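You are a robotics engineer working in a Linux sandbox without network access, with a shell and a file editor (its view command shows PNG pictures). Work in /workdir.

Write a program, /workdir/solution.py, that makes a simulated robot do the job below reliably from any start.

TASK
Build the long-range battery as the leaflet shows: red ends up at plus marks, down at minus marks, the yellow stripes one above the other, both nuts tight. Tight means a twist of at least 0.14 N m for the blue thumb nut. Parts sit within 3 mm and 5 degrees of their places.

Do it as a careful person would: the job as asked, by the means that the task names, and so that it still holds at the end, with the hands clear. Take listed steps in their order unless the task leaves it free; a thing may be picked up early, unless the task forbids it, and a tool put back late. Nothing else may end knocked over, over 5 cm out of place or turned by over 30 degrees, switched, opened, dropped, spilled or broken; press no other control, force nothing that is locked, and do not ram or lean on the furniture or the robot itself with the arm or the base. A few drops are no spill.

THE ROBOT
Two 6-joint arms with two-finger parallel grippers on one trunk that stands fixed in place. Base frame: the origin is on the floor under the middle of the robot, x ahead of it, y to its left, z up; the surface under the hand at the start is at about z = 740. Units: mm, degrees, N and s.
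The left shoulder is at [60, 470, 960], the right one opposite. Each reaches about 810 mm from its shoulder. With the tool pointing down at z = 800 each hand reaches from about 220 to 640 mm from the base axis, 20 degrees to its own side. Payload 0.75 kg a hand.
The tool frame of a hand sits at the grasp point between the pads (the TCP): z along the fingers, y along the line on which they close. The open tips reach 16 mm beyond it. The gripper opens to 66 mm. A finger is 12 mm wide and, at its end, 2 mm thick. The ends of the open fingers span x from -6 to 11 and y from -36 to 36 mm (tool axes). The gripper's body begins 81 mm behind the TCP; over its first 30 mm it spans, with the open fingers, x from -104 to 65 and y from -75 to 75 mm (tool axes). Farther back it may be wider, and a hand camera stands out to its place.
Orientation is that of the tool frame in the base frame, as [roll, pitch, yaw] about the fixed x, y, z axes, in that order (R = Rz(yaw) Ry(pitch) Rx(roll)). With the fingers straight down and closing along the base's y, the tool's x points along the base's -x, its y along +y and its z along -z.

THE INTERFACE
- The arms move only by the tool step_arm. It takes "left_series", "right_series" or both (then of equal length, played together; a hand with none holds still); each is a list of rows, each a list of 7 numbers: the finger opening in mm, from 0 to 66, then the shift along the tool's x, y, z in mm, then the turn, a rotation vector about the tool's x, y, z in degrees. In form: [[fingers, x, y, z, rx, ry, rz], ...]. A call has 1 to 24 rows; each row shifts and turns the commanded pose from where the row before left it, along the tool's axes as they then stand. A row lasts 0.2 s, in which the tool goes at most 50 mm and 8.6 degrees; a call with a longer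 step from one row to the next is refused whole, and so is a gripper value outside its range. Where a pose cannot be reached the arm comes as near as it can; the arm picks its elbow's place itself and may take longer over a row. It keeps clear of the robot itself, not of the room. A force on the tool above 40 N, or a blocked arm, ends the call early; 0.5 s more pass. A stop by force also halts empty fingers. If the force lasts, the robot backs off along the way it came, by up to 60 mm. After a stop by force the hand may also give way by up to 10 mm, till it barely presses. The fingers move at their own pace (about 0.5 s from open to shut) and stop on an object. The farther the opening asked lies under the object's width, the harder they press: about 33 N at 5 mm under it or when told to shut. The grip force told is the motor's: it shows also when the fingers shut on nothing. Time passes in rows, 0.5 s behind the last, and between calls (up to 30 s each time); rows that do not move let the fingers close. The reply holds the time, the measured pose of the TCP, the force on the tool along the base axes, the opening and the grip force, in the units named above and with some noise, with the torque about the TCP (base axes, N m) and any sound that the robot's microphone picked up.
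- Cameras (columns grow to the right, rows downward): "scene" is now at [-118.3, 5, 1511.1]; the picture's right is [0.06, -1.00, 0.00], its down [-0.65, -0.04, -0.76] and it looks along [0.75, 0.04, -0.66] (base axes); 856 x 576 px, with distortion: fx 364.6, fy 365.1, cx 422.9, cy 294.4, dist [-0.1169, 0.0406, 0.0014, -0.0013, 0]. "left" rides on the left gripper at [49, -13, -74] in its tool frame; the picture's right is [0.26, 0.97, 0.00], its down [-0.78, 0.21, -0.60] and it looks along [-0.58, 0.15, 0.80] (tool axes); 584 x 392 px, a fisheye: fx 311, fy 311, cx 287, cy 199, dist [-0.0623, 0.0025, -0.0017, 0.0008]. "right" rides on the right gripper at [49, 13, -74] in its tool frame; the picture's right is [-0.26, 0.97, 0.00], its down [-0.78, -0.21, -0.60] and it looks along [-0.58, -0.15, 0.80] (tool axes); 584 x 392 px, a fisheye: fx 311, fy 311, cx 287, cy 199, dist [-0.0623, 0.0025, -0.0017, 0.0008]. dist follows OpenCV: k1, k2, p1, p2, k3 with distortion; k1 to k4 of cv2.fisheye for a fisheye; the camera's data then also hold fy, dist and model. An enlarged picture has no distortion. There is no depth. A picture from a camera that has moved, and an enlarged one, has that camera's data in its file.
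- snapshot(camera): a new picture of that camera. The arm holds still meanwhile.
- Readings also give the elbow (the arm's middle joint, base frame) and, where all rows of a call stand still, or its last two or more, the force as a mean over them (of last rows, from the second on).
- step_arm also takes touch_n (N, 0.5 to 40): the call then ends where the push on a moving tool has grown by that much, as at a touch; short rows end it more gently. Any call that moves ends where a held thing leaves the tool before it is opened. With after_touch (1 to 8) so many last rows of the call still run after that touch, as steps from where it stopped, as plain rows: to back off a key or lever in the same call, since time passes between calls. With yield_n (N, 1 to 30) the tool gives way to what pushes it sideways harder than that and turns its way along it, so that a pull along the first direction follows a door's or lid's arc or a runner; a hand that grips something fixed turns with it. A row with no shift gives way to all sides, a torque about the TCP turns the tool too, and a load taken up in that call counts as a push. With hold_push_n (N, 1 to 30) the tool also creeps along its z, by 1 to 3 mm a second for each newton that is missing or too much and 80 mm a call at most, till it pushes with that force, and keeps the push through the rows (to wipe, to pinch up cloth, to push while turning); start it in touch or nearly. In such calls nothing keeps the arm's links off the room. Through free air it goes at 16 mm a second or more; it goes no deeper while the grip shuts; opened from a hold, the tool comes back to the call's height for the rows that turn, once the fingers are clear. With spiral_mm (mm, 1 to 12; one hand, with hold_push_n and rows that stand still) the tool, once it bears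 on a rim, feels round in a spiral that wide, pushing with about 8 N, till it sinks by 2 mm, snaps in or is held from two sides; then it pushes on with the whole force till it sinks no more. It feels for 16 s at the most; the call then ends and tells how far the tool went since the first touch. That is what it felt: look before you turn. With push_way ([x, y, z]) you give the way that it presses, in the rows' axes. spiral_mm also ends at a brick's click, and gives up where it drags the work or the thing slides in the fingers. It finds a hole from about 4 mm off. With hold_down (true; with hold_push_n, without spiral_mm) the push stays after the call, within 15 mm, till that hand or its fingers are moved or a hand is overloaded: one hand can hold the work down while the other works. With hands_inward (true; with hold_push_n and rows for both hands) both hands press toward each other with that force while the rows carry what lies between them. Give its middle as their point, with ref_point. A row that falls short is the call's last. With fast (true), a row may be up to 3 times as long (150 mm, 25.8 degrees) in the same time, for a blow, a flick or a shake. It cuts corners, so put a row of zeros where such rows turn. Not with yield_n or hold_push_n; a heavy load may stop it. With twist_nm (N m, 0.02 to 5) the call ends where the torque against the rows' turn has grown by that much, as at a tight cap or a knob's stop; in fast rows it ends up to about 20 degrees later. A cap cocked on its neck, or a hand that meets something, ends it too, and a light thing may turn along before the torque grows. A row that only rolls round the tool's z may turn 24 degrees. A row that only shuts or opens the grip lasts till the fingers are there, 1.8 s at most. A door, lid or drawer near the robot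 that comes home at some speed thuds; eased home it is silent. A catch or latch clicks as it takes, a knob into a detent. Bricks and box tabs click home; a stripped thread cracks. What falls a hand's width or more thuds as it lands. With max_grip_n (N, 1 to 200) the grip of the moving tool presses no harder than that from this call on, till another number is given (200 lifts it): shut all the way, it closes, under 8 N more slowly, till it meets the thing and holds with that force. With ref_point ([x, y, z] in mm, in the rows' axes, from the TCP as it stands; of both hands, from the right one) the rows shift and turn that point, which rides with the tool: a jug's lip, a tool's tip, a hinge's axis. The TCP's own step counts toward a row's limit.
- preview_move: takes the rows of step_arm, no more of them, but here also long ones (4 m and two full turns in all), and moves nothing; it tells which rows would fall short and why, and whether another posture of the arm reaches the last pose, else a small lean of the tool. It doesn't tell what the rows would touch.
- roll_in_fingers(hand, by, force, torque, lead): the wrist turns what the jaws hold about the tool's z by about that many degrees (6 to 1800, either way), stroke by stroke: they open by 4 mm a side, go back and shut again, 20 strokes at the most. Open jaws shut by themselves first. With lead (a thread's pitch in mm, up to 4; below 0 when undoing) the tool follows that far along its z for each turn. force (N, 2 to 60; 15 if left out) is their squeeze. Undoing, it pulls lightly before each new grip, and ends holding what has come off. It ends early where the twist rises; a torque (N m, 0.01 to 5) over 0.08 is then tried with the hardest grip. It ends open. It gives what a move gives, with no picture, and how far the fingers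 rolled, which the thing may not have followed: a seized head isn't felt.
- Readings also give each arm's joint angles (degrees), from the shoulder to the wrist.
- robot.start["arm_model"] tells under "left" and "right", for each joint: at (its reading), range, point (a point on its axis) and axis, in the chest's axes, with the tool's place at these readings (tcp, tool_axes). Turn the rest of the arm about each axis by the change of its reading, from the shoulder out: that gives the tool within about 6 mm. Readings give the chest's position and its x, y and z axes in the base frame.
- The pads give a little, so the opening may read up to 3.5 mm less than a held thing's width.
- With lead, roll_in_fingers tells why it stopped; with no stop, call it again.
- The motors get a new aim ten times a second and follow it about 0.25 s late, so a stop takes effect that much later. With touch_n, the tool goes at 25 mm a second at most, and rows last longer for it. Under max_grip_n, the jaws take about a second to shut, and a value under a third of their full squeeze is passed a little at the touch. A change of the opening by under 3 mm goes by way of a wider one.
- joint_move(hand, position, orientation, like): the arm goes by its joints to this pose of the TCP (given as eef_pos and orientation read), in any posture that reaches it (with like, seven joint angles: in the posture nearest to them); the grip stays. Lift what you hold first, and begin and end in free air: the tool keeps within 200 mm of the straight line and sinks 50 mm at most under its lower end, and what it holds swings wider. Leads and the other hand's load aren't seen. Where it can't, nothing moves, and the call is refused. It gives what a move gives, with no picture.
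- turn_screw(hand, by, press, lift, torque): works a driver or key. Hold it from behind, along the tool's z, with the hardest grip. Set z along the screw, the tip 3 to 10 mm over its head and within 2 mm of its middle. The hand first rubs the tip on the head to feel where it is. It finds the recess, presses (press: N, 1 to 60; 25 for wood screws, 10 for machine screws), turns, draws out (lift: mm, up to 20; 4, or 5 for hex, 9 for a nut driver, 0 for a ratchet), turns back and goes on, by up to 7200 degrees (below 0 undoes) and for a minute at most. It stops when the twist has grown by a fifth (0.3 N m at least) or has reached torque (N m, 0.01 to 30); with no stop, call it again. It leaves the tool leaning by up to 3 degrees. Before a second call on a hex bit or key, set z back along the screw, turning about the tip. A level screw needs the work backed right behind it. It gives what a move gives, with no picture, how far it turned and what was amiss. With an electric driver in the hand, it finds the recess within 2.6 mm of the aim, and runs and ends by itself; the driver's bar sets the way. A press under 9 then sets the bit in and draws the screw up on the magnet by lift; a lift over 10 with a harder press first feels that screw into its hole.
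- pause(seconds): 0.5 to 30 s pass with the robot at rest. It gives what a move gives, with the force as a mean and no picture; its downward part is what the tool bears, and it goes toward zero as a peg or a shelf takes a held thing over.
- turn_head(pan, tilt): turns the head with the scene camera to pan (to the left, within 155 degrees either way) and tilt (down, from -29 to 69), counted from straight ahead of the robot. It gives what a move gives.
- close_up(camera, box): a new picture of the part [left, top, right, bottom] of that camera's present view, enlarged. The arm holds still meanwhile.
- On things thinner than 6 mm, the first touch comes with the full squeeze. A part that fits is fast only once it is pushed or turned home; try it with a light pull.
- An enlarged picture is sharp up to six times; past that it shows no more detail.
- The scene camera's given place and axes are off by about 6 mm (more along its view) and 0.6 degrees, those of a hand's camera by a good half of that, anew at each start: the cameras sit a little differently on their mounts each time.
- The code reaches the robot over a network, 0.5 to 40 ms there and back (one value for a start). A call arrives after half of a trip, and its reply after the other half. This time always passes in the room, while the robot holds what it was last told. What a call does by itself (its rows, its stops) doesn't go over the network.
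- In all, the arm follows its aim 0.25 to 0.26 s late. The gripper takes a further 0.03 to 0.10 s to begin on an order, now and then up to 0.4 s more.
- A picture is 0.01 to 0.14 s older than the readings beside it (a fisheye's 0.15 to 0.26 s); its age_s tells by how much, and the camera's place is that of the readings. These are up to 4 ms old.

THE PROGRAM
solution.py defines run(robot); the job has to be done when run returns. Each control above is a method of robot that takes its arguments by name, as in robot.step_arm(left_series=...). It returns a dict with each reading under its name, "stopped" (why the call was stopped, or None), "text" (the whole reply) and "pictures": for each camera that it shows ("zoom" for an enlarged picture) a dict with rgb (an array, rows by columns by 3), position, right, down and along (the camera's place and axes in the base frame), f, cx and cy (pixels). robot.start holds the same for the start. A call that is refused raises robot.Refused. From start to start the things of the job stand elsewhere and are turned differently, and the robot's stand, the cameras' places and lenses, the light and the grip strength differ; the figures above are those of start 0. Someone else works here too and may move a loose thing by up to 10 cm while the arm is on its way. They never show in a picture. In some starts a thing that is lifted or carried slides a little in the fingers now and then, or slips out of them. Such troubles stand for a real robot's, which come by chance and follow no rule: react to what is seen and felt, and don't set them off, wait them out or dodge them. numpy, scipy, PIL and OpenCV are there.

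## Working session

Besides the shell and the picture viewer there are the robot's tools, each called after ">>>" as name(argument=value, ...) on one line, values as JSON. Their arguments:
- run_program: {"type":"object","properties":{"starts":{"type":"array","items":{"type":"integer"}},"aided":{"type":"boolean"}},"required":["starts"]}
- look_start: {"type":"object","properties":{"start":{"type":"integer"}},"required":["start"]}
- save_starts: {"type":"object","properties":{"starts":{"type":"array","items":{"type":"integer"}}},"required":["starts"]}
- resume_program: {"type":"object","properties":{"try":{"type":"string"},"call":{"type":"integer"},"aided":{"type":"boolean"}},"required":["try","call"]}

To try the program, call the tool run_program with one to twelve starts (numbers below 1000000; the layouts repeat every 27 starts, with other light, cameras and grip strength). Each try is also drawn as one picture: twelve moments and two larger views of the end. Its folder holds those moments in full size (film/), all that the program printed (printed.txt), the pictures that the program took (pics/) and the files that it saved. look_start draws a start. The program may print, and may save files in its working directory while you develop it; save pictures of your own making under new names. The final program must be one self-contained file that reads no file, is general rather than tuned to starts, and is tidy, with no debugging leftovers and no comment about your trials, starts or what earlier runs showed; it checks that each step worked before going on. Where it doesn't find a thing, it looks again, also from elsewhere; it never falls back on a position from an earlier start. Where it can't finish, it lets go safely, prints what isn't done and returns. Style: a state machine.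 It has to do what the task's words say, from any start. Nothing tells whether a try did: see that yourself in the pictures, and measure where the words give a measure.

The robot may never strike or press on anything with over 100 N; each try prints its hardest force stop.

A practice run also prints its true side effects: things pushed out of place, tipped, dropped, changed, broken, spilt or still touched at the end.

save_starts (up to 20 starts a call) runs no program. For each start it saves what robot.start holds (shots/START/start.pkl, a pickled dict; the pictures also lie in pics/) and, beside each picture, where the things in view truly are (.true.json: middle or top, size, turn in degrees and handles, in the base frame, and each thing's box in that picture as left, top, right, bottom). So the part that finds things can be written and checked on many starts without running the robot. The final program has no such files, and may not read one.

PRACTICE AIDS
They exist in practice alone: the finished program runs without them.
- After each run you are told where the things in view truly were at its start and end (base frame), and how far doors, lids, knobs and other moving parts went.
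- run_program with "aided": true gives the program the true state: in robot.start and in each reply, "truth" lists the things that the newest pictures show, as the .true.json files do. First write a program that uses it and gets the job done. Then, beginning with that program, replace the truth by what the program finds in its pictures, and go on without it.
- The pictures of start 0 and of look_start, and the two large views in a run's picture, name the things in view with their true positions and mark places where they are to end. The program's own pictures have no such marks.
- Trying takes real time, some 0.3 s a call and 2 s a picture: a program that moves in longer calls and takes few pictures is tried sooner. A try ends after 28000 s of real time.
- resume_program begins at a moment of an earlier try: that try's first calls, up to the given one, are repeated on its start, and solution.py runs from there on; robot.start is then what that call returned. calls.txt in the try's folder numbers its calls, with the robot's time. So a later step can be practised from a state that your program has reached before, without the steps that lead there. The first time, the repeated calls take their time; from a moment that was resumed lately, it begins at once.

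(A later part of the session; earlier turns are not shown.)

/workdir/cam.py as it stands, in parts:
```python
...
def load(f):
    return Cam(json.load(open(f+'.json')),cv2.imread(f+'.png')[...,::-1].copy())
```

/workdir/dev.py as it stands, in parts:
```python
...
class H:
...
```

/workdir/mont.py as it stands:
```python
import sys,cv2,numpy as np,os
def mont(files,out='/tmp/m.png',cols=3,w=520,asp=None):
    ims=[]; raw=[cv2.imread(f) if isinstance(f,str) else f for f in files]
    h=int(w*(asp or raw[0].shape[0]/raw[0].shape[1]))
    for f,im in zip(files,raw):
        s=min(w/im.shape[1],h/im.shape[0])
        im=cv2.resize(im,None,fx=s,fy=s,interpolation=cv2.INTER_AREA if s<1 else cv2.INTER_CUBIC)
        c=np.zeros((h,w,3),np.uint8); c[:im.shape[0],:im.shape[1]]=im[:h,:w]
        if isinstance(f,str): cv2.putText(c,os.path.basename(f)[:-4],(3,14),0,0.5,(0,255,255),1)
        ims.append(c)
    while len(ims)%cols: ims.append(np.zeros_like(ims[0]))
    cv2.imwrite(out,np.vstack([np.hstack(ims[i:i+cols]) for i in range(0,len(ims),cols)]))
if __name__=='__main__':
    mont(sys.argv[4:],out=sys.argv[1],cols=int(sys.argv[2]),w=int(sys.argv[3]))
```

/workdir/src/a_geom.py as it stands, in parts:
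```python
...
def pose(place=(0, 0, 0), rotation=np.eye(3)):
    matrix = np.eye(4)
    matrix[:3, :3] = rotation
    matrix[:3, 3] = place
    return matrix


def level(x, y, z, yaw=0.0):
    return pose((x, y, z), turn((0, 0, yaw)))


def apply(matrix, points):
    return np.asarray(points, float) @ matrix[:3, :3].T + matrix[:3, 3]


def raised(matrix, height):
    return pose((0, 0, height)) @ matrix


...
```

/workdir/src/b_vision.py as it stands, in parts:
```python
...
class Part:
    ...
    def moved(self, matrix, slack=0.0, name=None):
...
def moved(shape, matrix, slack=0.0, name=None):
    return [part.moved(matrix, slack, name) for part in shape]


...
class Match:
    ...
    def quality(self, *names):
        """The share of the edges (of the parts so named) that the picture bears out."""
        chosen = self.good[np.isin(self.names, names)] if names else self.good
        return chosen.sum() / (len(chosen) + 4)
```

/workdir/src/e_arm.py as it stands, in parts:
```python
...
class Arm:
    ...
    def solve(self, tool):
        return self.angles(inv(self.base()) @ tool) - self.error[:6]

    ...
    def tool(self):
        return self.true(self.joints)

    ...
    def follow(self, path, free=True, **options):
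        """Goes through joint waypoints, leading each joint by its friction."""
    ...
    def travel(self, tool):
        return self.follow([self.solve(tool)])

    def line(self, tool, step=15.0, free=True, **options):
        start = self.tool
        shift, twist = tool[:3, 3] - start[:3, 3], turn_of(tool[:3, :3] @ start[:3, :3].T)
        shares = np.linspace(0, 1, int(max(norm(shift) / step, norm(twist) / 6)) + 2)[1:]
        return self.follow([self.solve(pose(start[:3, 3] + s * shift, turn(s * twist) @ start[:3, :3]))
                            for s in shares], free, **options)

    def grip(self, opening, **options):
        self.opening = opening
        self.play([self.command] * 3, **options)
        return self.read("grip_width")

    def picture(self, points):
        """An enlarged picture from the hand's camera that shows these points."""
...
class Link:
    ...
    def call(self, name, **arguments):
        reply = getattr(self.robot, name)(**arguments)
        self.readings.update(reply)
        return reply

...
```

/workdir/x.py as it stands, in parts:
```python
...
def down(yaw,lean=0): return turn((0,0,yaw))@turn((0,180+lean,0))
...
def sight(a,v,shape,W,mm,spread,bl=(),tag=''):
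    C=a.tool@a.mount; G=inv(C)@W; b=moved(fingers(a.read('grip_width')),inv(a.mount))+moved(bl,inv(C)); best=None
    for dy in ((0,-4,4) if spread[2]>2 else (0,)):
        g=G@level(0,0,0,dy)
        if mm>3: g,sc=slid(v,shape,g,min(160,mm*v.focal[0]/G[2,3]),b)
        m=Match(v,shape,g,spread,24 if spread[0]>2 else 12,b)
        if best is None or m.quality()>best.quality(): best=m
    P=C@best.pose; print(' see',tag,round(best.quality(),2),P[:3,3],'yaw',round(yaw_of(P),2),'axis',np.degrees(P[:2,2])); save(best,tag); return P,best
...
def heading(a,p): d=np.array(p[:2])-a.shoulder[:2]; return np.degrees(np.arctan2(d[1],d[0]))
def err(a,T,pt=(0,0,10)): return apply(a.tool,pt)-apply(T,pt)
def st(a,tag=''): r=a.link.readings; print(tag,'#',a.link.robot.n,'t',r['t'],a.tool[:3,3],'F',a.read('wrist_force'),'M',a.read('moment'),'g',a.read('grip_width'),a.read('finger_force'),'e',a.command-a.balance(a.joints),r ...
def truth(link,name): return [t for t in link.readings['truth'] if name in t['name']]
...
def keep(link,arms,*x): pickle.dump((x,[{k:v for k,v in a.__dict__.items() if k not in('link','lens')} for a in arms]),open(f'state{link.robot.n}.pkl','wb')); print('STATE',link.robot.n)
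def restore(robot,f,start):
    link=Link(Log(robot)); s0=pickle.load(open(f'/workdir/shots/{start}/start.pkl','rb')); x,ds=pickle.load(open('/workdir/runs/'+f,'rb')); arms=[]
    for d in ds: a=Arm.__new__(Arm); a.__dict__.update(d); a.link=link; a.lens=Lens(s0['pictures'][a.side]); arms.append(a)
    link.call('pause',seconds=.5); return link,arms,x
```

View /tmp/m.png

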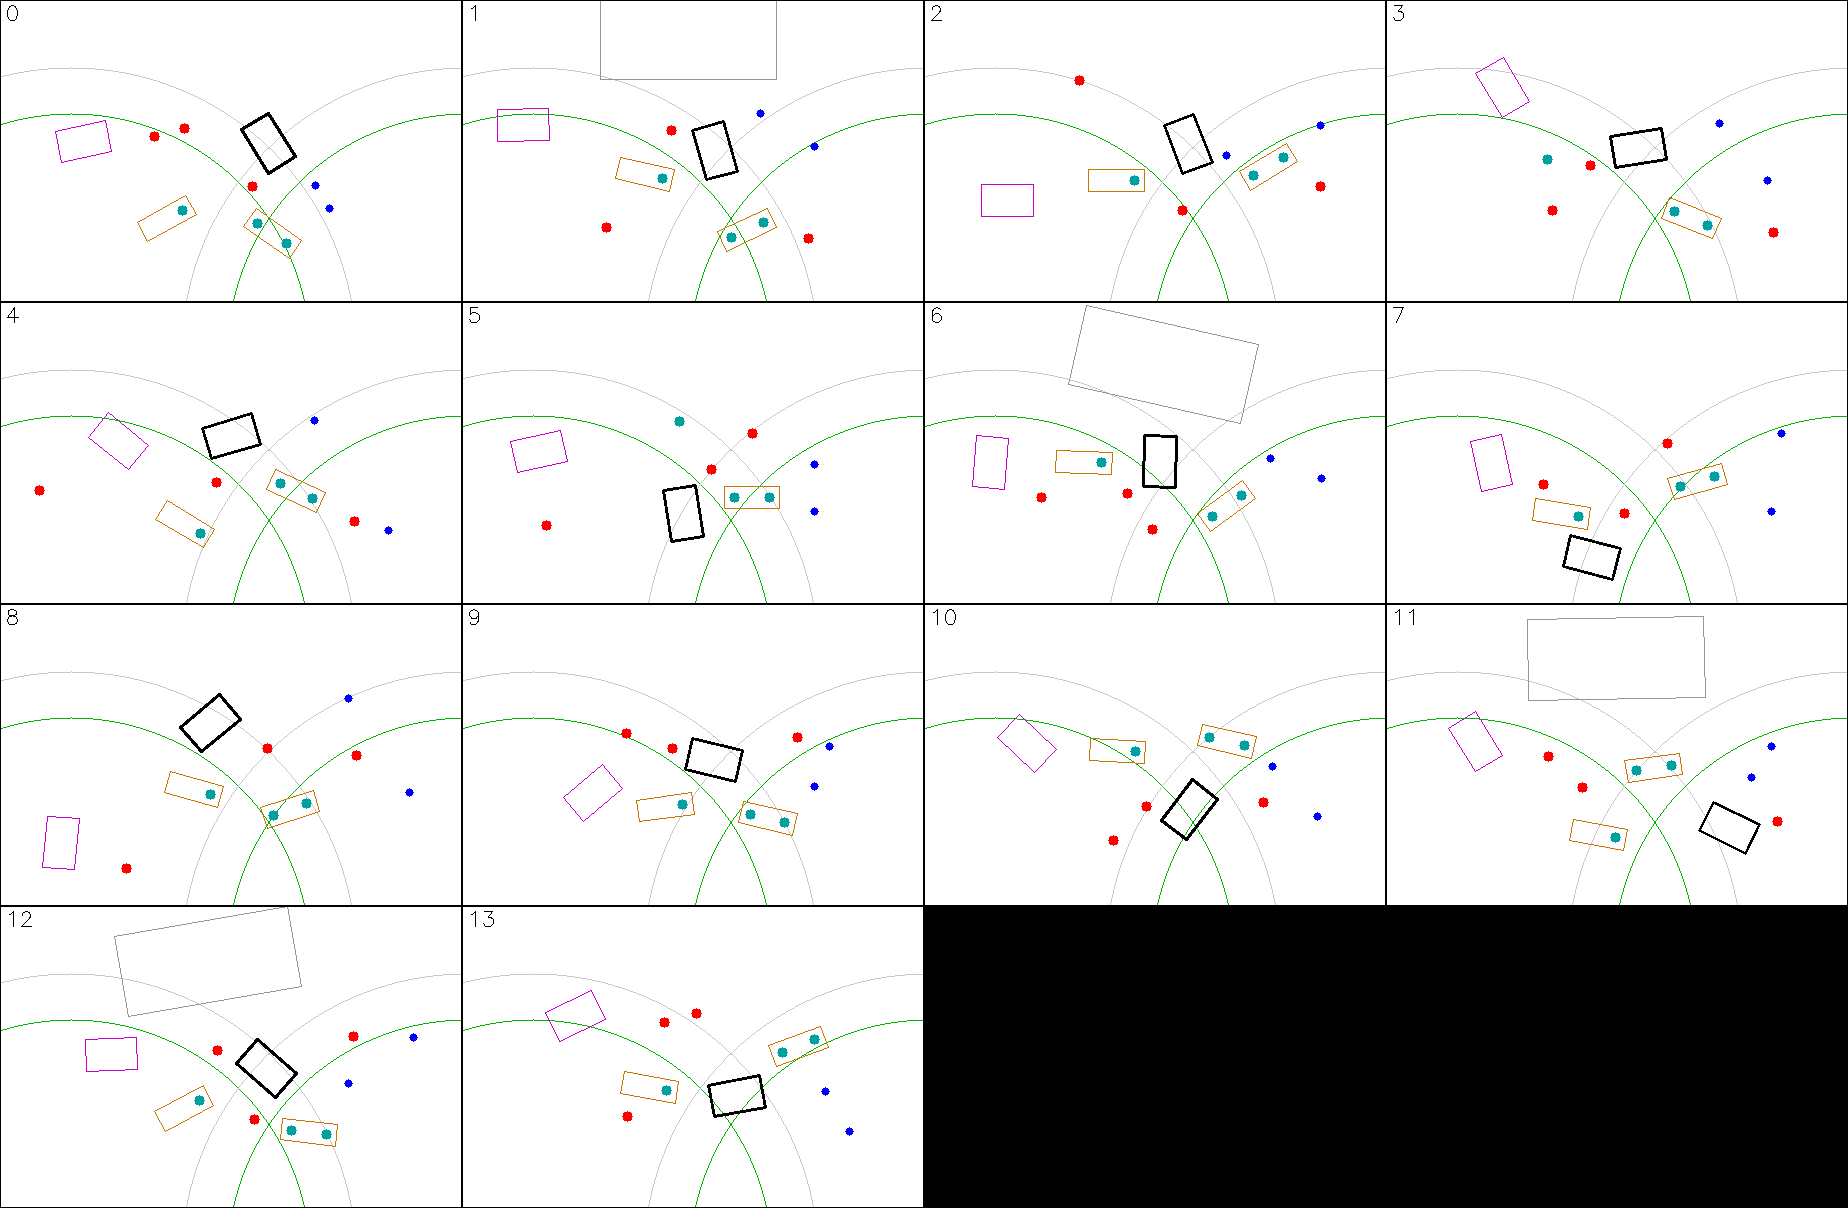

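```bash
cd /workdir && cat > solution.py <<'EOF'
import sys; sys.path.insert(0,'/workdir')
from x import *
def run(robot):
    link,(L,Q),(H,held,cells)=restore(robot,'014_start5/state67.pkl',5); a=L
    BUILT=HOLDER+sum([moved(CELL,c@level(0,0,-.3),.4,'cell') for c in cells],[])+moved(LID,level(0,0,75),.3)
    Nn=level(298,72,740); h=heading(a,Nn[:3,3]); R=down(h,0); G=lambda p,R=R: pose(np.array(p)+[0,0,2.5]-R@[0.5,0,16.5],R)
    a.grip(36); a.travel(raised(G(Nn[:3,3]),170)); a.line(raised(G(Nn[:3,3]),30))
    v=a.picture(apply(Nn,box((-20,20),(-20,20),(0,14)))); Nn,m=sight(a,v,NUT,Nn,10,(.3,.3,.1,8,8,1),tag='nut'); a.follow([a.solve(G(Nn[:3,3]))-(0,k,0,0,0,0) for k in (1.5,1.1,.7)])
    a.aim((0.5,0,16.5),Nn[:3,3]+[0,0,2.5]); a.dip((0.5,0,16.5),Nn[2,3]+2.5); print(err(a,G(Nn[:3,3]))); a.grip(0); st(a); held=inv(a.tool)@Nn
    a.line(raised(a.tool,150)); v=a.picture(apply(a.tool@held,box((-14,14),(-14,14),(0,14)))); P,m=sight(a,v,NUT,a.tool@held,3,(2,2,.1,2,2,2),tag='heldnut'); held=inv(a.tool)@P; print(held)
    tip=held[:3,3]; sx,sy=STUDS[1]; R=down(heading(a,apply(H,(sx,sy,0))))
    T=lambda z: pose(apply(H,(sx,sy,z))-R@tip,R)
    a.travel(T(150)); a.line(T(125)); v=a.picture(apply(H,box((-65,65),(-42,42),(0,100)))); H,m=sight(a,v,BUILT,H,8,(1,1,1,4,4,4),moved(NUT,a.tool@held),tag='built'); print([ (n,round(m.quality(n),2)) for n in set(m.names)])
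    a.line(T(105),step=8); a.follow([a.solve(T(88.5))-(0,k,0,0,0,0) for k in (1.1,.7)])
    v=a.picture(apply(H,box((-65,65),(-42,42),(0,100)))); H,m=sight(a,v,BUILT,H,0,(.3,.3,.5,2,2,1),moved(NUT,a.tool@held),tag='built')
    a.aim(tip,apply(H,(sx,sy,88))); rel=inv(H)@a.tool@held; print('rel',np.degrees(rel[:2,2]),rel[:3,3]-(sx,sy,0)); keep(link,(L,Q),H,held,cells)
    for z in (86,84,82,80):
        left=a.dip(tip,H[2,3]+z); rel=inv(H)@a.tool@held; print('dip',z,left,np.degrees(rel[:2,2]),rel[:3,3]-(sx,sy,0)); st(a)
    v=a.picture(apply(H,box((25,75),(-15,35),(80,100)))); keep(link,(L,Q),H,held,cells)
    for k in range(3):
        r=link.call('roll_in_fingers',hand='left',by=720,force=15,torque=0.18,lead=0.8); print(r['text'][:400]); print([k for k in r]); rel=inv(H)@a.tool@held; print(np.degrees(rel[:2,2]),rel[:3,3]-(sx,sy,0)); st(a)
        v=a.picture(apply(H,box((25,75),(-15,35),(80,100)))); print(truth(link,'nut'),truth(link,'holder'))
EOF
```

```text
(no output)
```

>>> resume_program(try="014_start5", call=242, aided=true)

```text
start 5: the program ran to its end; ended at 463 s after 31 calls; force stops 0; side effects: lr holder is still touched; picture: runs/015_start5/film.png
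truly, at the start (base frame, mm): cell holder middle [396.0, 113.0, 784.0], turned 9.0 degrees; teal cell middle [502.0, 45.0, 775.0], turned 144.0 degrees; teal cell middle [435.0, -93.0, 780.0], turned -90.0 degrees; teal cell middle [369.0, 440.0, 775.0], turned 26.0 degrees; teal cell middle [435.0, -9.0, 780.0], turned -90.0 degrees; teal cell middle [587.0, -51.0, 775.0], turned 170.0 degrees; teal cell middle [616.0, 123.0, 780.0], turned -87.0 degrees; contact lid middle [544.0, 457.0, 751.0], turned -78.0 degrees; blue thumb nut middle [402.0, -199.0, 747.0], turned 153.0 degrees; blue thumb nut middle [514.0, -199.0, 747.0], turned 101.0 degrees; cell rack middle [435.0, -51.0, 750.0], turned -90.0 degrees
truly, at the end (base frame, mm): cell holder middle [397.0, 114.0, 784.0], turned 8.0 degrees; teal cell middle [419.0, 139.0, 779.0], turned 172.0 degrees; teal cell middle [425.0, 96.0, 779.0], turned -50.0 degrees; teal cell middle [401.0, 92.0, 779.0], turned 39.0 degrees; teal cell middle [394.0, 136.0, 779.0], turned -39.0 degrees; teal cell middle [587.0, -51.0, 775.0], turned 170.0 degrees; teal cell middle [375.0, 88.0, 779.0], turned -72.0 degrees; contact lid middle [483.0, 193.0, 762.0], turned -138.0 degrees; blue thumb nut middle [573.0, 177.0, 749.0], turned -5.0 degrees; blue thumb nut middle [514.0, -199.0, 747.0], turned 101.0 degrees; cell rack middle [612.0, 165.0, 750.0], turned -88.0 degrees; cell rack middle [434.0, -48.0, 750.0], turned -89.0 degrees; flight stack plate middle [403.0, -698.0, 751.0], turned -87.0 degrees; leaflet middle [806.0, 23.0, 873.0], turned -86.0 degrees; blue motor arm middle [405.0, -781.0, 760.0], turned 4.0 degrees; red motor arm middle [400.0, -853.0, 760.0], turned 2.0 degrees
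ce', 'left_mean force', 'left_moment', 'left_grip_width', 'left_finger_force', 'left_joint angles', 'left_elbow', 'right_eef_pos', 'right_orientation', 'right_wrist_force', 'right_mean force', 'right_moment', 'right_grip_width', 'right_finger_force', 'right_joint angles', 'right_elbow', 'chest position', 'chest axes', 'head pan, tilt', 'fingers rolled', 'strokes', 'truth', 'pictures']
[-1.01 -0.66] [ 3.74 -7.69 87.28]
 # 28 t 461.0 [445.79 128.1  843.36] F [3.0, -2.1, 2.4] M [0.02, 0.07, -0.01] g 0.0 25.2 e [ 0.6   0.33  2.2  -0.72 -2.26 12.92] the grip shut on nothing
[{'name': 'blue thumb nut', 'centre': [573.0, 177.0, 749.0], 'size': [19.0, 19.0, 14.0], 'yaw': -5.0, 'tilt': 90, 'foot_top_z': [736.0, 762.0]}, {'name': 'blue thumb nut', 'centre': [514.0, -199.0, 747.0], 'size': [19.0, 19.0, 14.0], 'yaw': 101.0, 'tilt': 0, 'foot_top_z': [740.0, 754.0]}] [{'name': 'cell holder', 'centre': [397.0, 114.0, 784.0], 'size': [122.0, 76.0, 87.0], 'yaw': 8.0, 'tilt': 0, 'foot_top_z': [740.0, 827.0]}]
t: 463.1
left_eef_pos: [447.7, 130.2, 842.3]
left_orientation: [175.4, -1.3, 146.6]
left_wrist_force: [2.1, -2.1, 2.0]
left_mean force: [2.34, -1.81, 1.94]
left_moment: [0.02, 0.01, 0.0]
left_grip_width: 0.0
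left_finger_force: 25.5
left_joint angles: [42.9, 41.0, 0.0, 69.7, -4.6, 71.4, 10.9]
left_elbow: [237.0, 305.1, 1147.2]
right_eef_pos: [294.8, -486.4, 963.0]
right_orientation: [-176.2, -1.4, 
['stopped', 'text', 't', 'left_eef_pos', 'left_orientation', 'left_wrist_force', 'left_mean force', 'left_moment', 'left_grip_width', 'left_finger_force', 'left_joint angles', 'left_elbow', 'right_eef_pos', 'right_orientation', 'right_wrist_force', 'right_mean force', 'right_moment', 'right_grip_width', 'right_finger_force', 'right_joint angles', 'right_elbow', 'chest position', 'chest axes', 'head pan, tilt', 'fingers rolled', 'strokes', 'truth', 'pictures']
[-1.01 -0.66] [ 3.74 -7.69 87.28]
 # 30 t 463.1 [445.79 128.1  843.36] F [2.1, -2.1, 2.0] M [0.02, 0.01, 0.0] g 0.0 25.5 e [ 0.6   0.33  2.2  -0.72 -2.26 12.92] the jaws are shut, and hold nothing
[{'name': 'blue thumb nut', 'centre': [573.0, 177.0, 749.0], 'size': [19.0, 19.0, 14.0], 'yaw': -5.0, 'tilt': 90, 'foot_top_z': [736.0, 762.0]}, {'name': 'blue thumb nut', 'centre': [514.0, -199.0, 747.0], 'size': [19.0, 19.0, 14.0], 'yaw': 101.0, 'tilt': 0, 'foot_top_z': [740.0, 754.0]}] [{'name': 'cell holder', 'centre': [397.0, 114.0, 784.0], 'size': [122.0, 76.0, 87.0], 'yaw': 8.0, 'tilt': 0, 'foot_top_z': [740.0, 827.0]}]
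```

```bash
cd /workdir && cut -c1-330 runs/015_start5/printed.txt | grep -v "^left_\|^right_\|^\['stopped" | head -50; cd runs/015_start5; python3 ../../mont.py /tmp/m.png 4 440 o*.png $(ls pics/*.png | tail -4)
```

```text
 see nut 0.81 [297.53  69.73 738.93] yaw 0.0 axis [-0.01 -0.01]
   aim [3.2 4.  1.6 1.1 0.5] [0.61 0.96] [0.72 0.81]
[ 0.65 -1.2   0.3 ]
 # 12 t 349.9 [297.39  70.12 757.36] F [-1.3, 2.2, 4.1] M [0.08, 0.1, 0.0] g 17.4 31.6 e [-0.    0.6  -0.01  0.11 -0.14 -0.02] 
 see heldnut 0.55 [296.55  72.67 885.89] yaw -0.05 axis [-0.78  0.19]
[[-0.51  0.86  0.02  0.54]
 [ 0.86  0.51 -0.01  0.21]
 [-0.02  0.01 -1.   19.75]
 [ 0.    0.    0.    1.  ]]
 see built 0.14 [394.45 121.13 735.65] yaw 8.38 axis [-0.41  0.1 ]
[(np.str_('plug'), np.float64(0.0)), (np.str_('plate'), np.float64(0.1)), (np.str_('label'), np.float64(0.15)), (np.str_('hole'), np.float64(0.0)), (np.str_('block'), np.float64(0.27)), (np.str_('stud'), np.float64(0.0))]
 see built 0.14 [394.11 119.65 735.97] yaw 8.52 axis [-0.41  0.06]
   aim [0.5] [0.61 0.96] [0.72 0.81]
rel [-1.26  1.45] [ 1.66 -2.47 98.61]
STATE 20
dip 86 11.216789135225099 [-1.48  1.42] [ 3.69 -2.91 96.87]
 # 21 t 360.4 [444.58 133.36 852.95] F [-5.3, 4.4, 11.2] M [0.03, 0.04, 0.01] g 17.4 32.4 e [-0.06  1.76  0.32  0.08 -0.01 -0.16] 
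dip 84 13.112670891330595 [-1.41  1.34] [ 4.57 -4.24 96.75]
 # 22 t 362.0 [445.68 132.15 852.84] F [-2.7, 2.6, 14.4] M [0.09, 0.18, 0.04] g 17.4 31.9 e [ 0.02  1.75  0.72  0.09 -0.44 -0.07] 
dip 82 14.637609400641168 [-1.73  1.6 ] [ 6.46 -6.17 96.26]
 # 23 t 363.5 [447.71 130.6  852.37] F [-5.1, 3.2, 15.5] M [0.05, 0.2, 0.01] g 17.4 32.2 e [ 0.01  2.1   0.38 -0.   -0.14 -0.11] 
dip 80 15.35884023099436 [-1.79  1.68] [ 8.44 -8.8  94.96]
 # 24 t 365.1 [450.05 128.32 851.09] F [-4.8, 4.4, 15.2] M [-0.04, 0.03, 0.01] g 17.4 31.5 e [ 0.01  1.84  1.    0.01 -0.35 -0.11] 
STATE 25
t: 418.2
[ 1.77 -0.98] [ 0.02 -5.39 82.95]
 # 26 t 418.2 [441.11 130.7  839.  ] F [-3.0, 2.5, 1.0] M [-0.1, -0.01, 0.01] g 4.1 16.8 e [   0.63    0.94    0.16   -0.43   -0.97 -158.24] the grip shut on nothing
[{'name': 'blue thumb nut', 'centre': [573.0, 177.0, 749.0], 'size': [19.0, 19.0, 14.0], 'yaw': -5.0, 'tilt': 90, 'foot_top_z': [736.0, 762.0]}, {'name': 'blue thumb nut', 'centre': [514.0, -199.0, 747.0], 'size': [19.0, 19.0, 14.0], 'yaw': 101.0, 'tilt': 0, 'foot_top_z': [740.0, 754.0]}] [{'name': 'cell holder', 'centre': [396.
t: 461.0
[-1.01 -0.66] [ 3.74 -7.69 87.28]
 # 28 t 461.0 [445.79 128.1  843.36] F [3.0, -2.1, 2.4] M [0.02, 0.07, -0.01] g 0.0 25.2 e [ 0.6   0.33  2.2  -0.72 -2.26 12.92] the grip shut on nothing
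[{'name': 'blue thumb nut', 'centre': [573.0, 177.0, 749.0], 'size': [19.0, 19.0, 14.0], 'yaw': -5.0, 'tilt': 90, 'foot_top_z': [736.0, 762.0]}, {'name': 'blue thumb nut', 'centre': [514.0, -199.0, 747.0], 'size': [19.0, 19.0, 14.0], 'yaw': 101.0, 'tilt': 0, 'foot_top_z': [740.0, 754.0]}] [{'name': 'cell holder', 'centre': [397.
t: 463.1
[-1.01 -0.66] [ 3.74 -7.69 87.28]
 # 30 t 463.1 [445.79 128.1  843.36] F [2.1, -2.1, 2.0] M [0.02, 0.01, 0.0] g 0.0 25.5 e [ 0.6   0.33  2.2  -0.72 -2.26 12.92] the jaws are shut, and hold nothing
[{'name': 'blue thumb nut', 'centre': [573.0, 177.0, 749.0], 'size': [19.0, 19.0, 14.0], 'yaw': -5.0, 'tilt': 90, 'foot_top_z': [736.0, 762.0]}, {'name': 'blue thumb nut', 'centre': [514.0, -199.0, 747.0], 'size': [19.0, 19.0, 14.0], 'yaw': 101.0, 'tilt': 0, 'foot_top_z': [740.0, 754.0]}] [{'name': 'cell holder', 'centre': [397.
```

View /tmp/m.png

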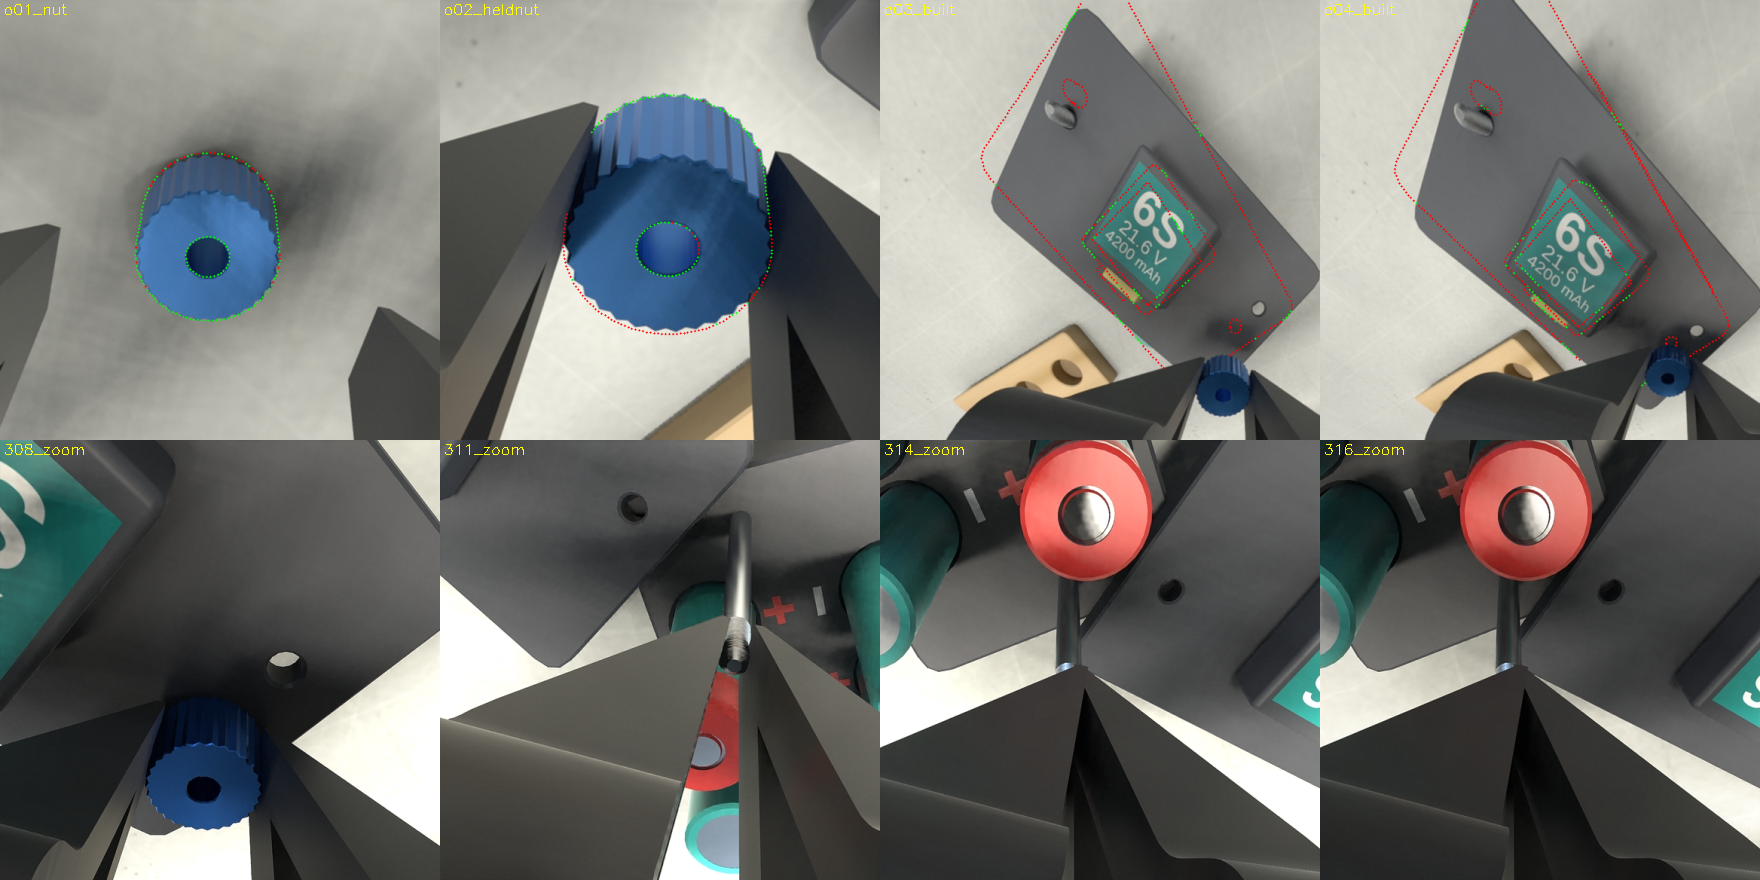

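View /workdir/runs/015_start5/film.png

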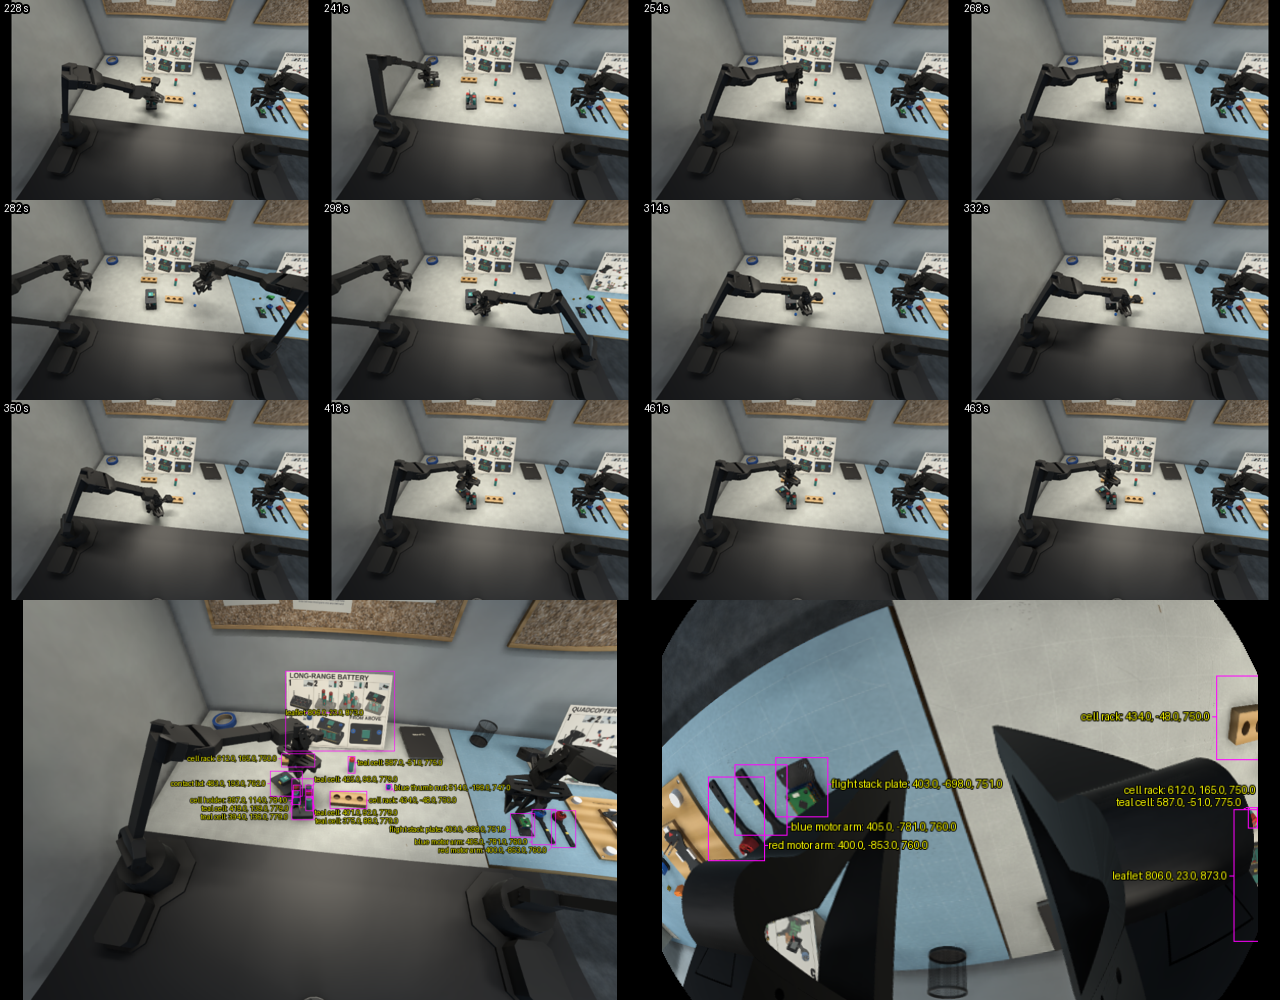

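```bash
cd /workdir && python3 - <<'EOF'
import pickle
for r in ('014_start5','015_start5'):
    L=pickle.load(open(f'runs/{r}/log.pkl','rb')); last=None
    for n,name,kw,d,dt in L:
        t=[(x['centre'],x['yaw'],x['tilt']) for x in d.get('truth',[]) if x['name']=='contact lid']
        if t and t!=last: print(r,n,name,d.get('t'),t,d.get('left_eef_pos'),d.get('left_grip_width')); last=t
EOF
cd runs/014_start5; python3 ../../mont.py /tmp/m.png 3 500 o04* o05* pics/243_zoom.png film/10* film/11* ../015_start5/film/06*
```

```text
014_start5 1 pause 230.8 [([544.0, 457.0, 751.0], -78.0, 0)] [377.0, 85.8, 877.4] 27.8
014_start5 6 step_arm 240.6 [([544.0, 459.0, 751.0], -78.0, 0)] [544.7, 454.1, 766.1] 35.1
014_start5 7 step_arm 243.5 [([543.0, 457.0, 898.0], -78.0, 0)] [543.5, 455.4, 913.7] 35.1
014_start5 8 pause 244.6 [([543.0, 457.0, 899.0], -78.0, 0)] [543.7, 455.3, 914.1] 35.1
014_start5 10 step_arm 248.9 [([386.0, 164.0, 881.0], 9.0, 1)] [391.3, 164.6, 898.4] 35.1
014_start5 11 step_arm 250.1 [([386.0, 164.0, 860.0], 9.0, 1)] [391.1, 164.6, 878.3] 35.1
014_start5 13 step_arm 252.4 [([396.0, 116.0, 854.0], 9.0, 0)] [400.5, 116.8, 871.3] 35.1
014_start5 14 step_arm 253.6 [([397.0, 115.0, 843.0], 9.0, 1)] [401.8, 115.7, 860.8] 35.1
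014_start5 16 step_arm 255.0 [([398.0, 115.0, 844.0], 9.0, 1)] [402.3, 116.0, 861.0] 35.1
014_start5 18 step_arm 257.3 [([398.0, 114.0, 844.0], 9.0, 1)] [402.5, 114.6, 861.6] 35.1
014_start5 19 step_arm 258.4 [([397.0, 113.0, 844.0], 9.0, 1)] [401.4, 113.7, 861.5] 35.1
014_start5 20 step_arm 259.6 [([397.0, 114.0, 844.0], 9.0, 1)] [401.8, 114.5, 861.8] 35.1
014_start5 21 step_arm 260.7 [([397.0, 113.0, 845.0], 9.0, 1)] [401.9, 114.0, 862.4] 35.1
014_start5 22 step_arm 261.9 [([398.0, 114.0, 844.0], 9.0, 1)] [402.0, 114.5, 861.3] 35.1
014_start5 23 step_arm 263.0 [([397.0, 115.0, 842.0], 9.0, 0)] [401.1, 115.5, 859.3] 35.1
014_start5 24 step_arm 264.2 [([396.0, 117.0, 840.0], 9.0, 0)] [400.1, 117.5, 857.9] 35.1
014_start5 25 step_arm 265.3 [([396.0, 114.0, 843.0], 9.0, 0)] [400.7, 114.8, 860.0] 35.1
014_start5 27 step_arm 267.6 [([397.0, 116.0, 842.0], 9.0, 0)] [401.5, 116.4, 859.7] 35.1
014_start5 28 step_arm 269.2 [([396.0, 115.0, 832.0], 9.0, 0)] [400.8, 115.3, 849.5] 35.1
014_start5 29 step_arm 270.5 [([396.0, 115.0, 825.0], 9.0, 0)] [400.7, 115.2, 842.9] 35.1
014_start5 30 step_arm 271.5 [([396.0, 115.0, 826.0], 9.0, 0)] [400.6, 115.3, 843.8] 35.1
014_start5 31 step_arm 272.6 [([396.0, 115.0, 825.0], 9.0, 0)] [400.7, 115.2, 843.9] 50.0
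015_start5 1 pause 335.7 [([396.0, 115.0, 825.0], 9.0, 0)] [308.7, 25.2, 908.3] 0.0
015_start5 4 step_arm 340.9 [([396.0, 115.0, 825.0], 10.0, 0)] [299.9, 71.8, 788.6] 35.9
015_start5 6 step_arm 342.4 [([392.0, 123.0, 829.0], 19.0, 13)] [300.2, 65.0, 764.1] 35.9
015_start5 8 step_arm 344.7 [([392.0, 124.0, 829.0], 20.0, 13)] [300.0, 68.6, 762.5] 35.9
015_start5 9 step_arm 345.9 [([392.0, 126.0, 828.0], 22.0, 13)] [301.1, 69.4, 762.3] 35.9
015_start5 10 step_arm 347.0 [([392.0, 126.0, 828.0], 23.0, 13)] [301.6, 68.7, 762.9] 35.9
015_start5 19 step_arm 358.7 [([392.0, 126.0, 830.0], 22.0, 10)] [444.3, 135.6, 853.3] 17.4
015_start5 21 step_arm 360.4 [([394.0, 126.0, 838.0], 21.0, 1)] [446.3, 135.4, 851.6] 17.4
015_start5 22 step_arm 362.0 [([395.0, 125.0, 838.0], 21.0, 1)] [447.4, 134.2, 851.5] 17.4
015_start5 23 step_arm 363.5 [([397.0, 124.0, 839.0], 21.0, 2)] [449.4, 132.6, 851.0] 17.4
015_start5 24 step_arm 365.1 [([399.0, 122.0, 842.0], 21.0, 8)] [451.7, 130.3, 849.7] 17.4
015_start5 26 roll_in_fingers 418.2 [([482.0, 193.0, 763.0], -139.0, 11)] [443.0, 132.8, 837.9] 4.1
015_start5 28 roll_in_fingers 461.0 [([483.0, 193.0, 762.0], -138.0, 11)] [447.7, 130.2, 842.3] 0.0
```

View /tmp/m.png

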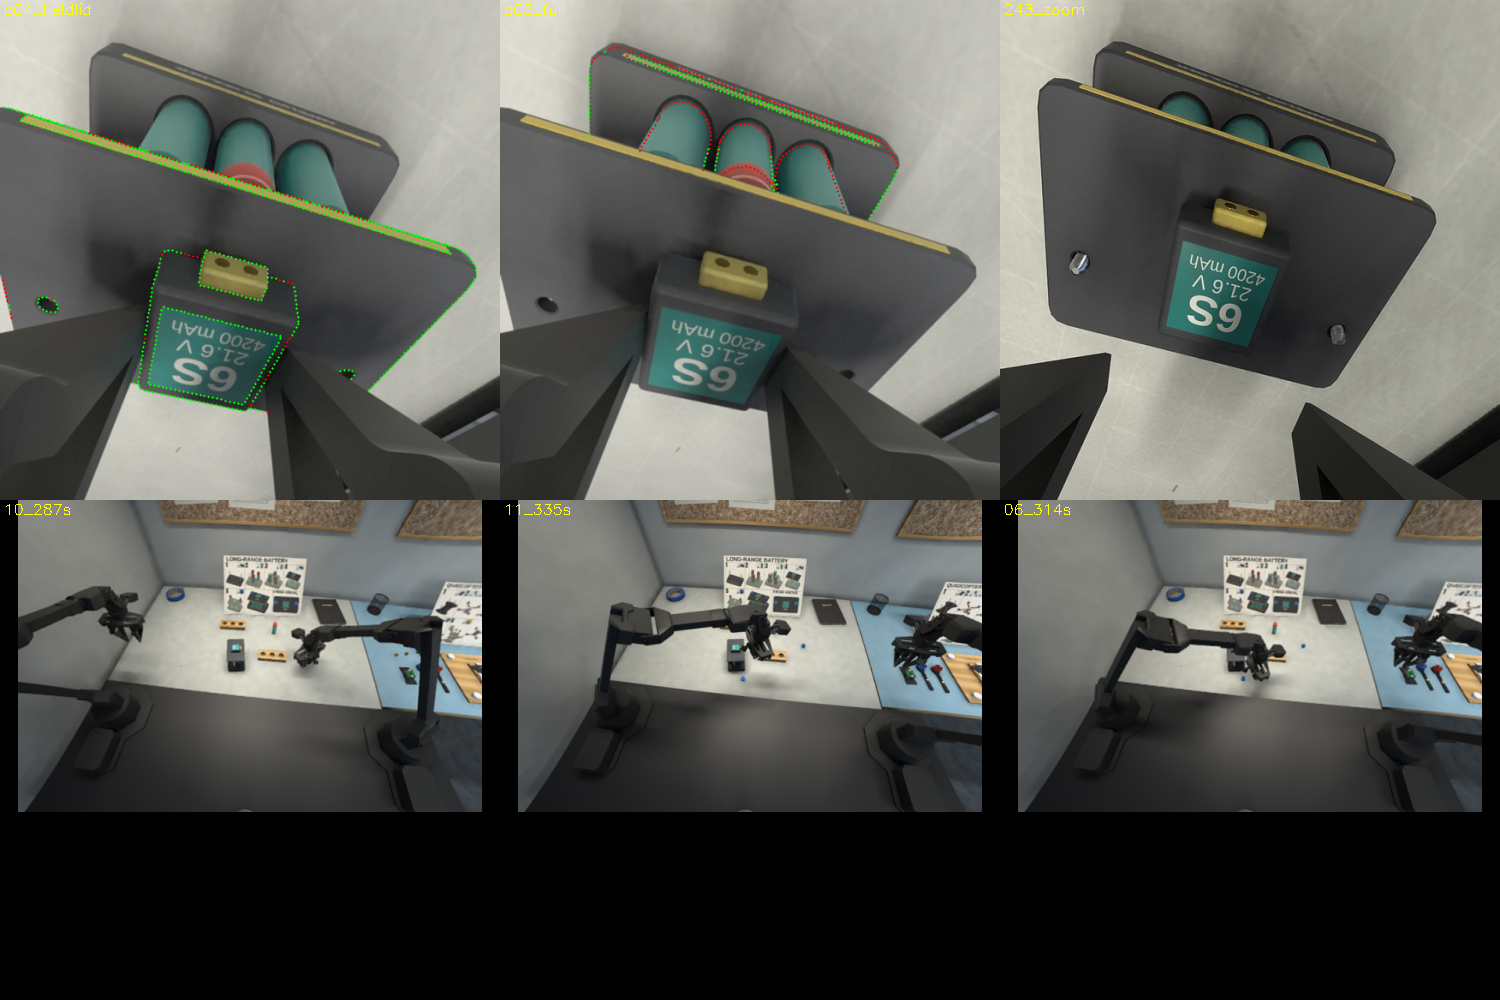

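```bash
cd /workdir && sed -i 's/h=heading(a,Nn\[:3,3\]); R=down(h,0)/R=down(5,0)/; s/print(r\[.text.\]\[:400\]); print(\[k for k in r\]);/print(r["stopped"],r.get("fingers rolled"),r.get("strokes"),r["text"][-330:].replace("\\n"," | "));/; s/print(truth(link,.nut.),truth(link,.holder.))/print([(t["centre"],t["yaw"],t["tilt"]) for n in ("nut","holder","lid") for t in truth(link,n)])/' solution.py && sed -i 's/^        v=a.picture(apply(H,box((25,75),(-15,35),(80,100)))); print(\[(t/        v=a.picture(apply(H,box((25,75),(-15,35),(80,100)))); print([(t/' solution.py && echo "        if r['stopped']: break" >> solution.py && tail -6 solution.py
```

```text
        left=a.dip(tip,H[2,3]+z); rel=inv(H)@a.tool@held; print('dip',z,left,np.degrees(rel[:2,2]),rel[:3,3]-(sx,sy,0)); st(a)
    v=a.picture(apply(H,box((25,75),(-15,35),(80,100)))); keep(link,(L,Q),H,held,cells)
    for k in range(3):
        r=link.call('roll_in_fingers',hand='left',by=720,force=15,torque=0.18,lead=0.8); print(r["stopped"],r.get("fingers rolled"),r.get("strokes"),r["text"][-330:].replace("\n"," | ")); rel=inv(H)@a.tool@held; print(np.degrees(rel[:2,2]),rel[:3,3]-(sx,sy,0)); st(a)
        v=a.picture(apply(H,box((25,75),(-15,35),(80,100)))); print([(t["centre"],t["yaw"],t["tilt"]) for n in ("nut","holder","lid") for t in truth(link,n)])
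        if r['stopped']: break
```

>>> resume_program(try="014_start5", call=242, aided=true)

```text
start 5: the program ran to its end; ended at 425 s after 32 calls; force stops 0; side effects: lr lid is still touched; picture: runs/016_start5/film.png
truly, at the start (base frame, mm): cell holder middle [396.0, 113.0, 784.0], turned 9.0 degrees; teal cell middle [502.0, 45.0, 775.0], turned 144.0 degrees; teal cell middle [435.0, -93.0, 780.0], turned -90.0 degrees; teal cell middle [369.0, 440.0, 775.0], turned 26.0 degrees; teal cell middle [435.0, -9.0, 780.0], turned -90.0 degrees; teal cell middle [587.0, -51.0, 775.0], turned 170.0 degrees; teal cell middle [616.0, 123.0, 780.0], turned -87.0 degrees; contact lid middle [544.0, 457.0, 751.0], turned -78.0 degrees; blue thumb nut middle [402.0, -199.0, 747.0], turned 153.0 degrees; blue thumb nut middle [514.0, -199.0, 747.0], turned 101.0 degrees; cell rack middle [435.0, -51.0, 750.0], turned -90.0 degrees
truly, at the end (base frame, mm): cell holder middle [394.0, 114.0, 784.0], turned 8.0 degrees; teal cell middle [416.0, 140.0, 779.0], turned 173.0 degrees; teal cell middle [391.0, 136.0, 779.0], turned -39.0 degrees; teal cell middle [587.0, -51.0, 775.0], turned 170.0 degrees; teal cell middle [373.0, 89.0, 779.0], turned -71.0 degrees; contact lid middle [394.0, 114.0, 826.0], turned 8.0 degrees; blue thumb nut middle [442.0, 130.0, 831.0], turned -152.0 degrees; blue thumb nut middle [514.0, -199.0, 747.0], turned 101.0 degrees; cell rack middle [612.0, 165.0, 750.0], turned -88.0 degrees; cell rack middle [434.0, -48.0, 750.0], turned -89.0 degrees; flight stack plate middle [403.0, -698.0, 751.0], turned -87.0 degrees; leaflet middle [806.0, 23.0, 873.0], turned -86.0 degrees; blue motor arm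 middle [405.0, -781.0, 760.0], turned 4.0 degrees; red motor arm middle [400.0, -853.0, 760.0], turned 2.0 degrees
 see nut 0.88 [298.26  70.51 738.32] yaw 0.0 axis [-0.03 -0.02]
   aim [0.7 2.1 2.6 1.4 0.8 2.4 0.7 1.5 2.5 0.4] [0.61 0.66] [0.64 0.72]
[ 0.91 -0.79  0.14]
 # 17 t 357.0 [298.92  70.93 757.06] F [-1.1, 1.0, 2.7] M [0.06, 0.11, 0.0] g 17.4 32.5 e [-0.05  0.65 -0.02  0.1  -0.21 -0.26] 
 see heldnut 0.72 [298.33  71.71 887.3 ] yaw -0.11 axis [ 0.44 -1.19]
[[-1.   -0.08 -0.    0.02]
 [-0.08  1.   -0.01  0.48]
 [ 0.   -0.01 -1.   19.07]
 [ 0.    0.    0.    1.  ]]
 see built 0.9 [396.46 114.14 738.87] yaw 8.81 axis [ 0.01 -0.05]
[(np.str_('body'), np.float64(0.93)), (np.str_('plug'), np.float64(0.78)), (np.str_('plate'), np.float64(0.86)), (np.str_('label'), np.float64(0.9)), (np.str_('stud'), np.float64(0.71)), (np.str_('block'), np.float64(0.96)), (np.str_('hole'), np.float64(0.23))]
 see built 0.82 [396.35 113.92 738.96] yaw 8.78 axis [ 0.02 -0.01]
   aim [0.3] [0.61 0.66] [0.64 0.72]
rel [-1.15  0.22] [ 1.37 -1.76 96.11]
STATE 25
dip 86 -0.359150343757733 [-0.52 -0.94] [ 0.5   1.22 85.65]
 # 26 t 367.9 [443.47 131.09 843.68] F [-5.0, 4.9, 1.5] M [-0.04, -0.06, -0.06] g 17.4 32.0 e [-0.03  0.58  0.1  -0.18 -0.06  0.1 ] 
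dip 84 0.5433520108184666 [-0.52 -0.94] [ 0.33  0.75 84.55]
 # 27 t 369.5 [443.38 130.59 842.58] F [-2.6, 2.9, 0.4] M [-0.08, -0.01, -0.03] g 17.4 31.8 e [ 0.05  0.72  0.03 -0.18  0.04  0.15] 
dip 82 1.5338140551244805 [-0.47 -1.02] [ 0.52  1.45 83.54]
 # 28 t 371.0 [443.48 131.29 841.57] F [-4.1, 4.9, 2.8] M [-0.09, 0.09, -0.05] g 17.4 32.0 e [-0.06  0.89 -0.08 -0.19  0.09  0.1 ] 
dip 80 3.5338140551244805 [-0.47 -1.02] [ 0.52  1.45 83.54]
 # 29 t 372.6 [443.48 131.29 841.57] F [-1.5, 2.6, 5.3] M [-0.12, 0.14, -0.06] g 17.4 32.5 e [ 0.    1.07  0.   -0.19  0.09  0.1 ] 
STATE 30
the grip shut on nothing 150.0 2 width: 30.3 | right_finger_force: 0.0 | right_joint angles: [-0.8, -19.4, 0.0, 129.0, -4.0, 71.7, -0.7] | right_elbow: [16.9, -469.1, 1263.1] | chest position: [-0.0, -0.1, 960.0] | chest axes: [[1.0, 0.0, 0.0], [0.0, 1.0, 0.0], [0.0, 0.0, 1.0]] | head pan, tilt: [6.8, 54.3] | fingers rolled: 150.0 | strokes: 2 | stopped: the grip shut on nothing
[-0.76 -2.13] [12.78 11.93 77.86]
 # 31 t 424.9 [453.94 143.41 835.88] F [-0.4, 0.5, 1.0] M [0.05, 0.07, 0.0] g 0.0 9.7 e [ -1.16  -0.48   1.69  -1.91  -1.64 -84.02] the grip shut on nothing
[([442.0, 130.0, 831.0], -152.0, 0), ([514.0, -199.0, 747.0], 101.0, 0), ([394.0, 114.0, 784.0], 8.0, 0), ([394.0, 114.0, 826.0], 8.0, 1)]
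```

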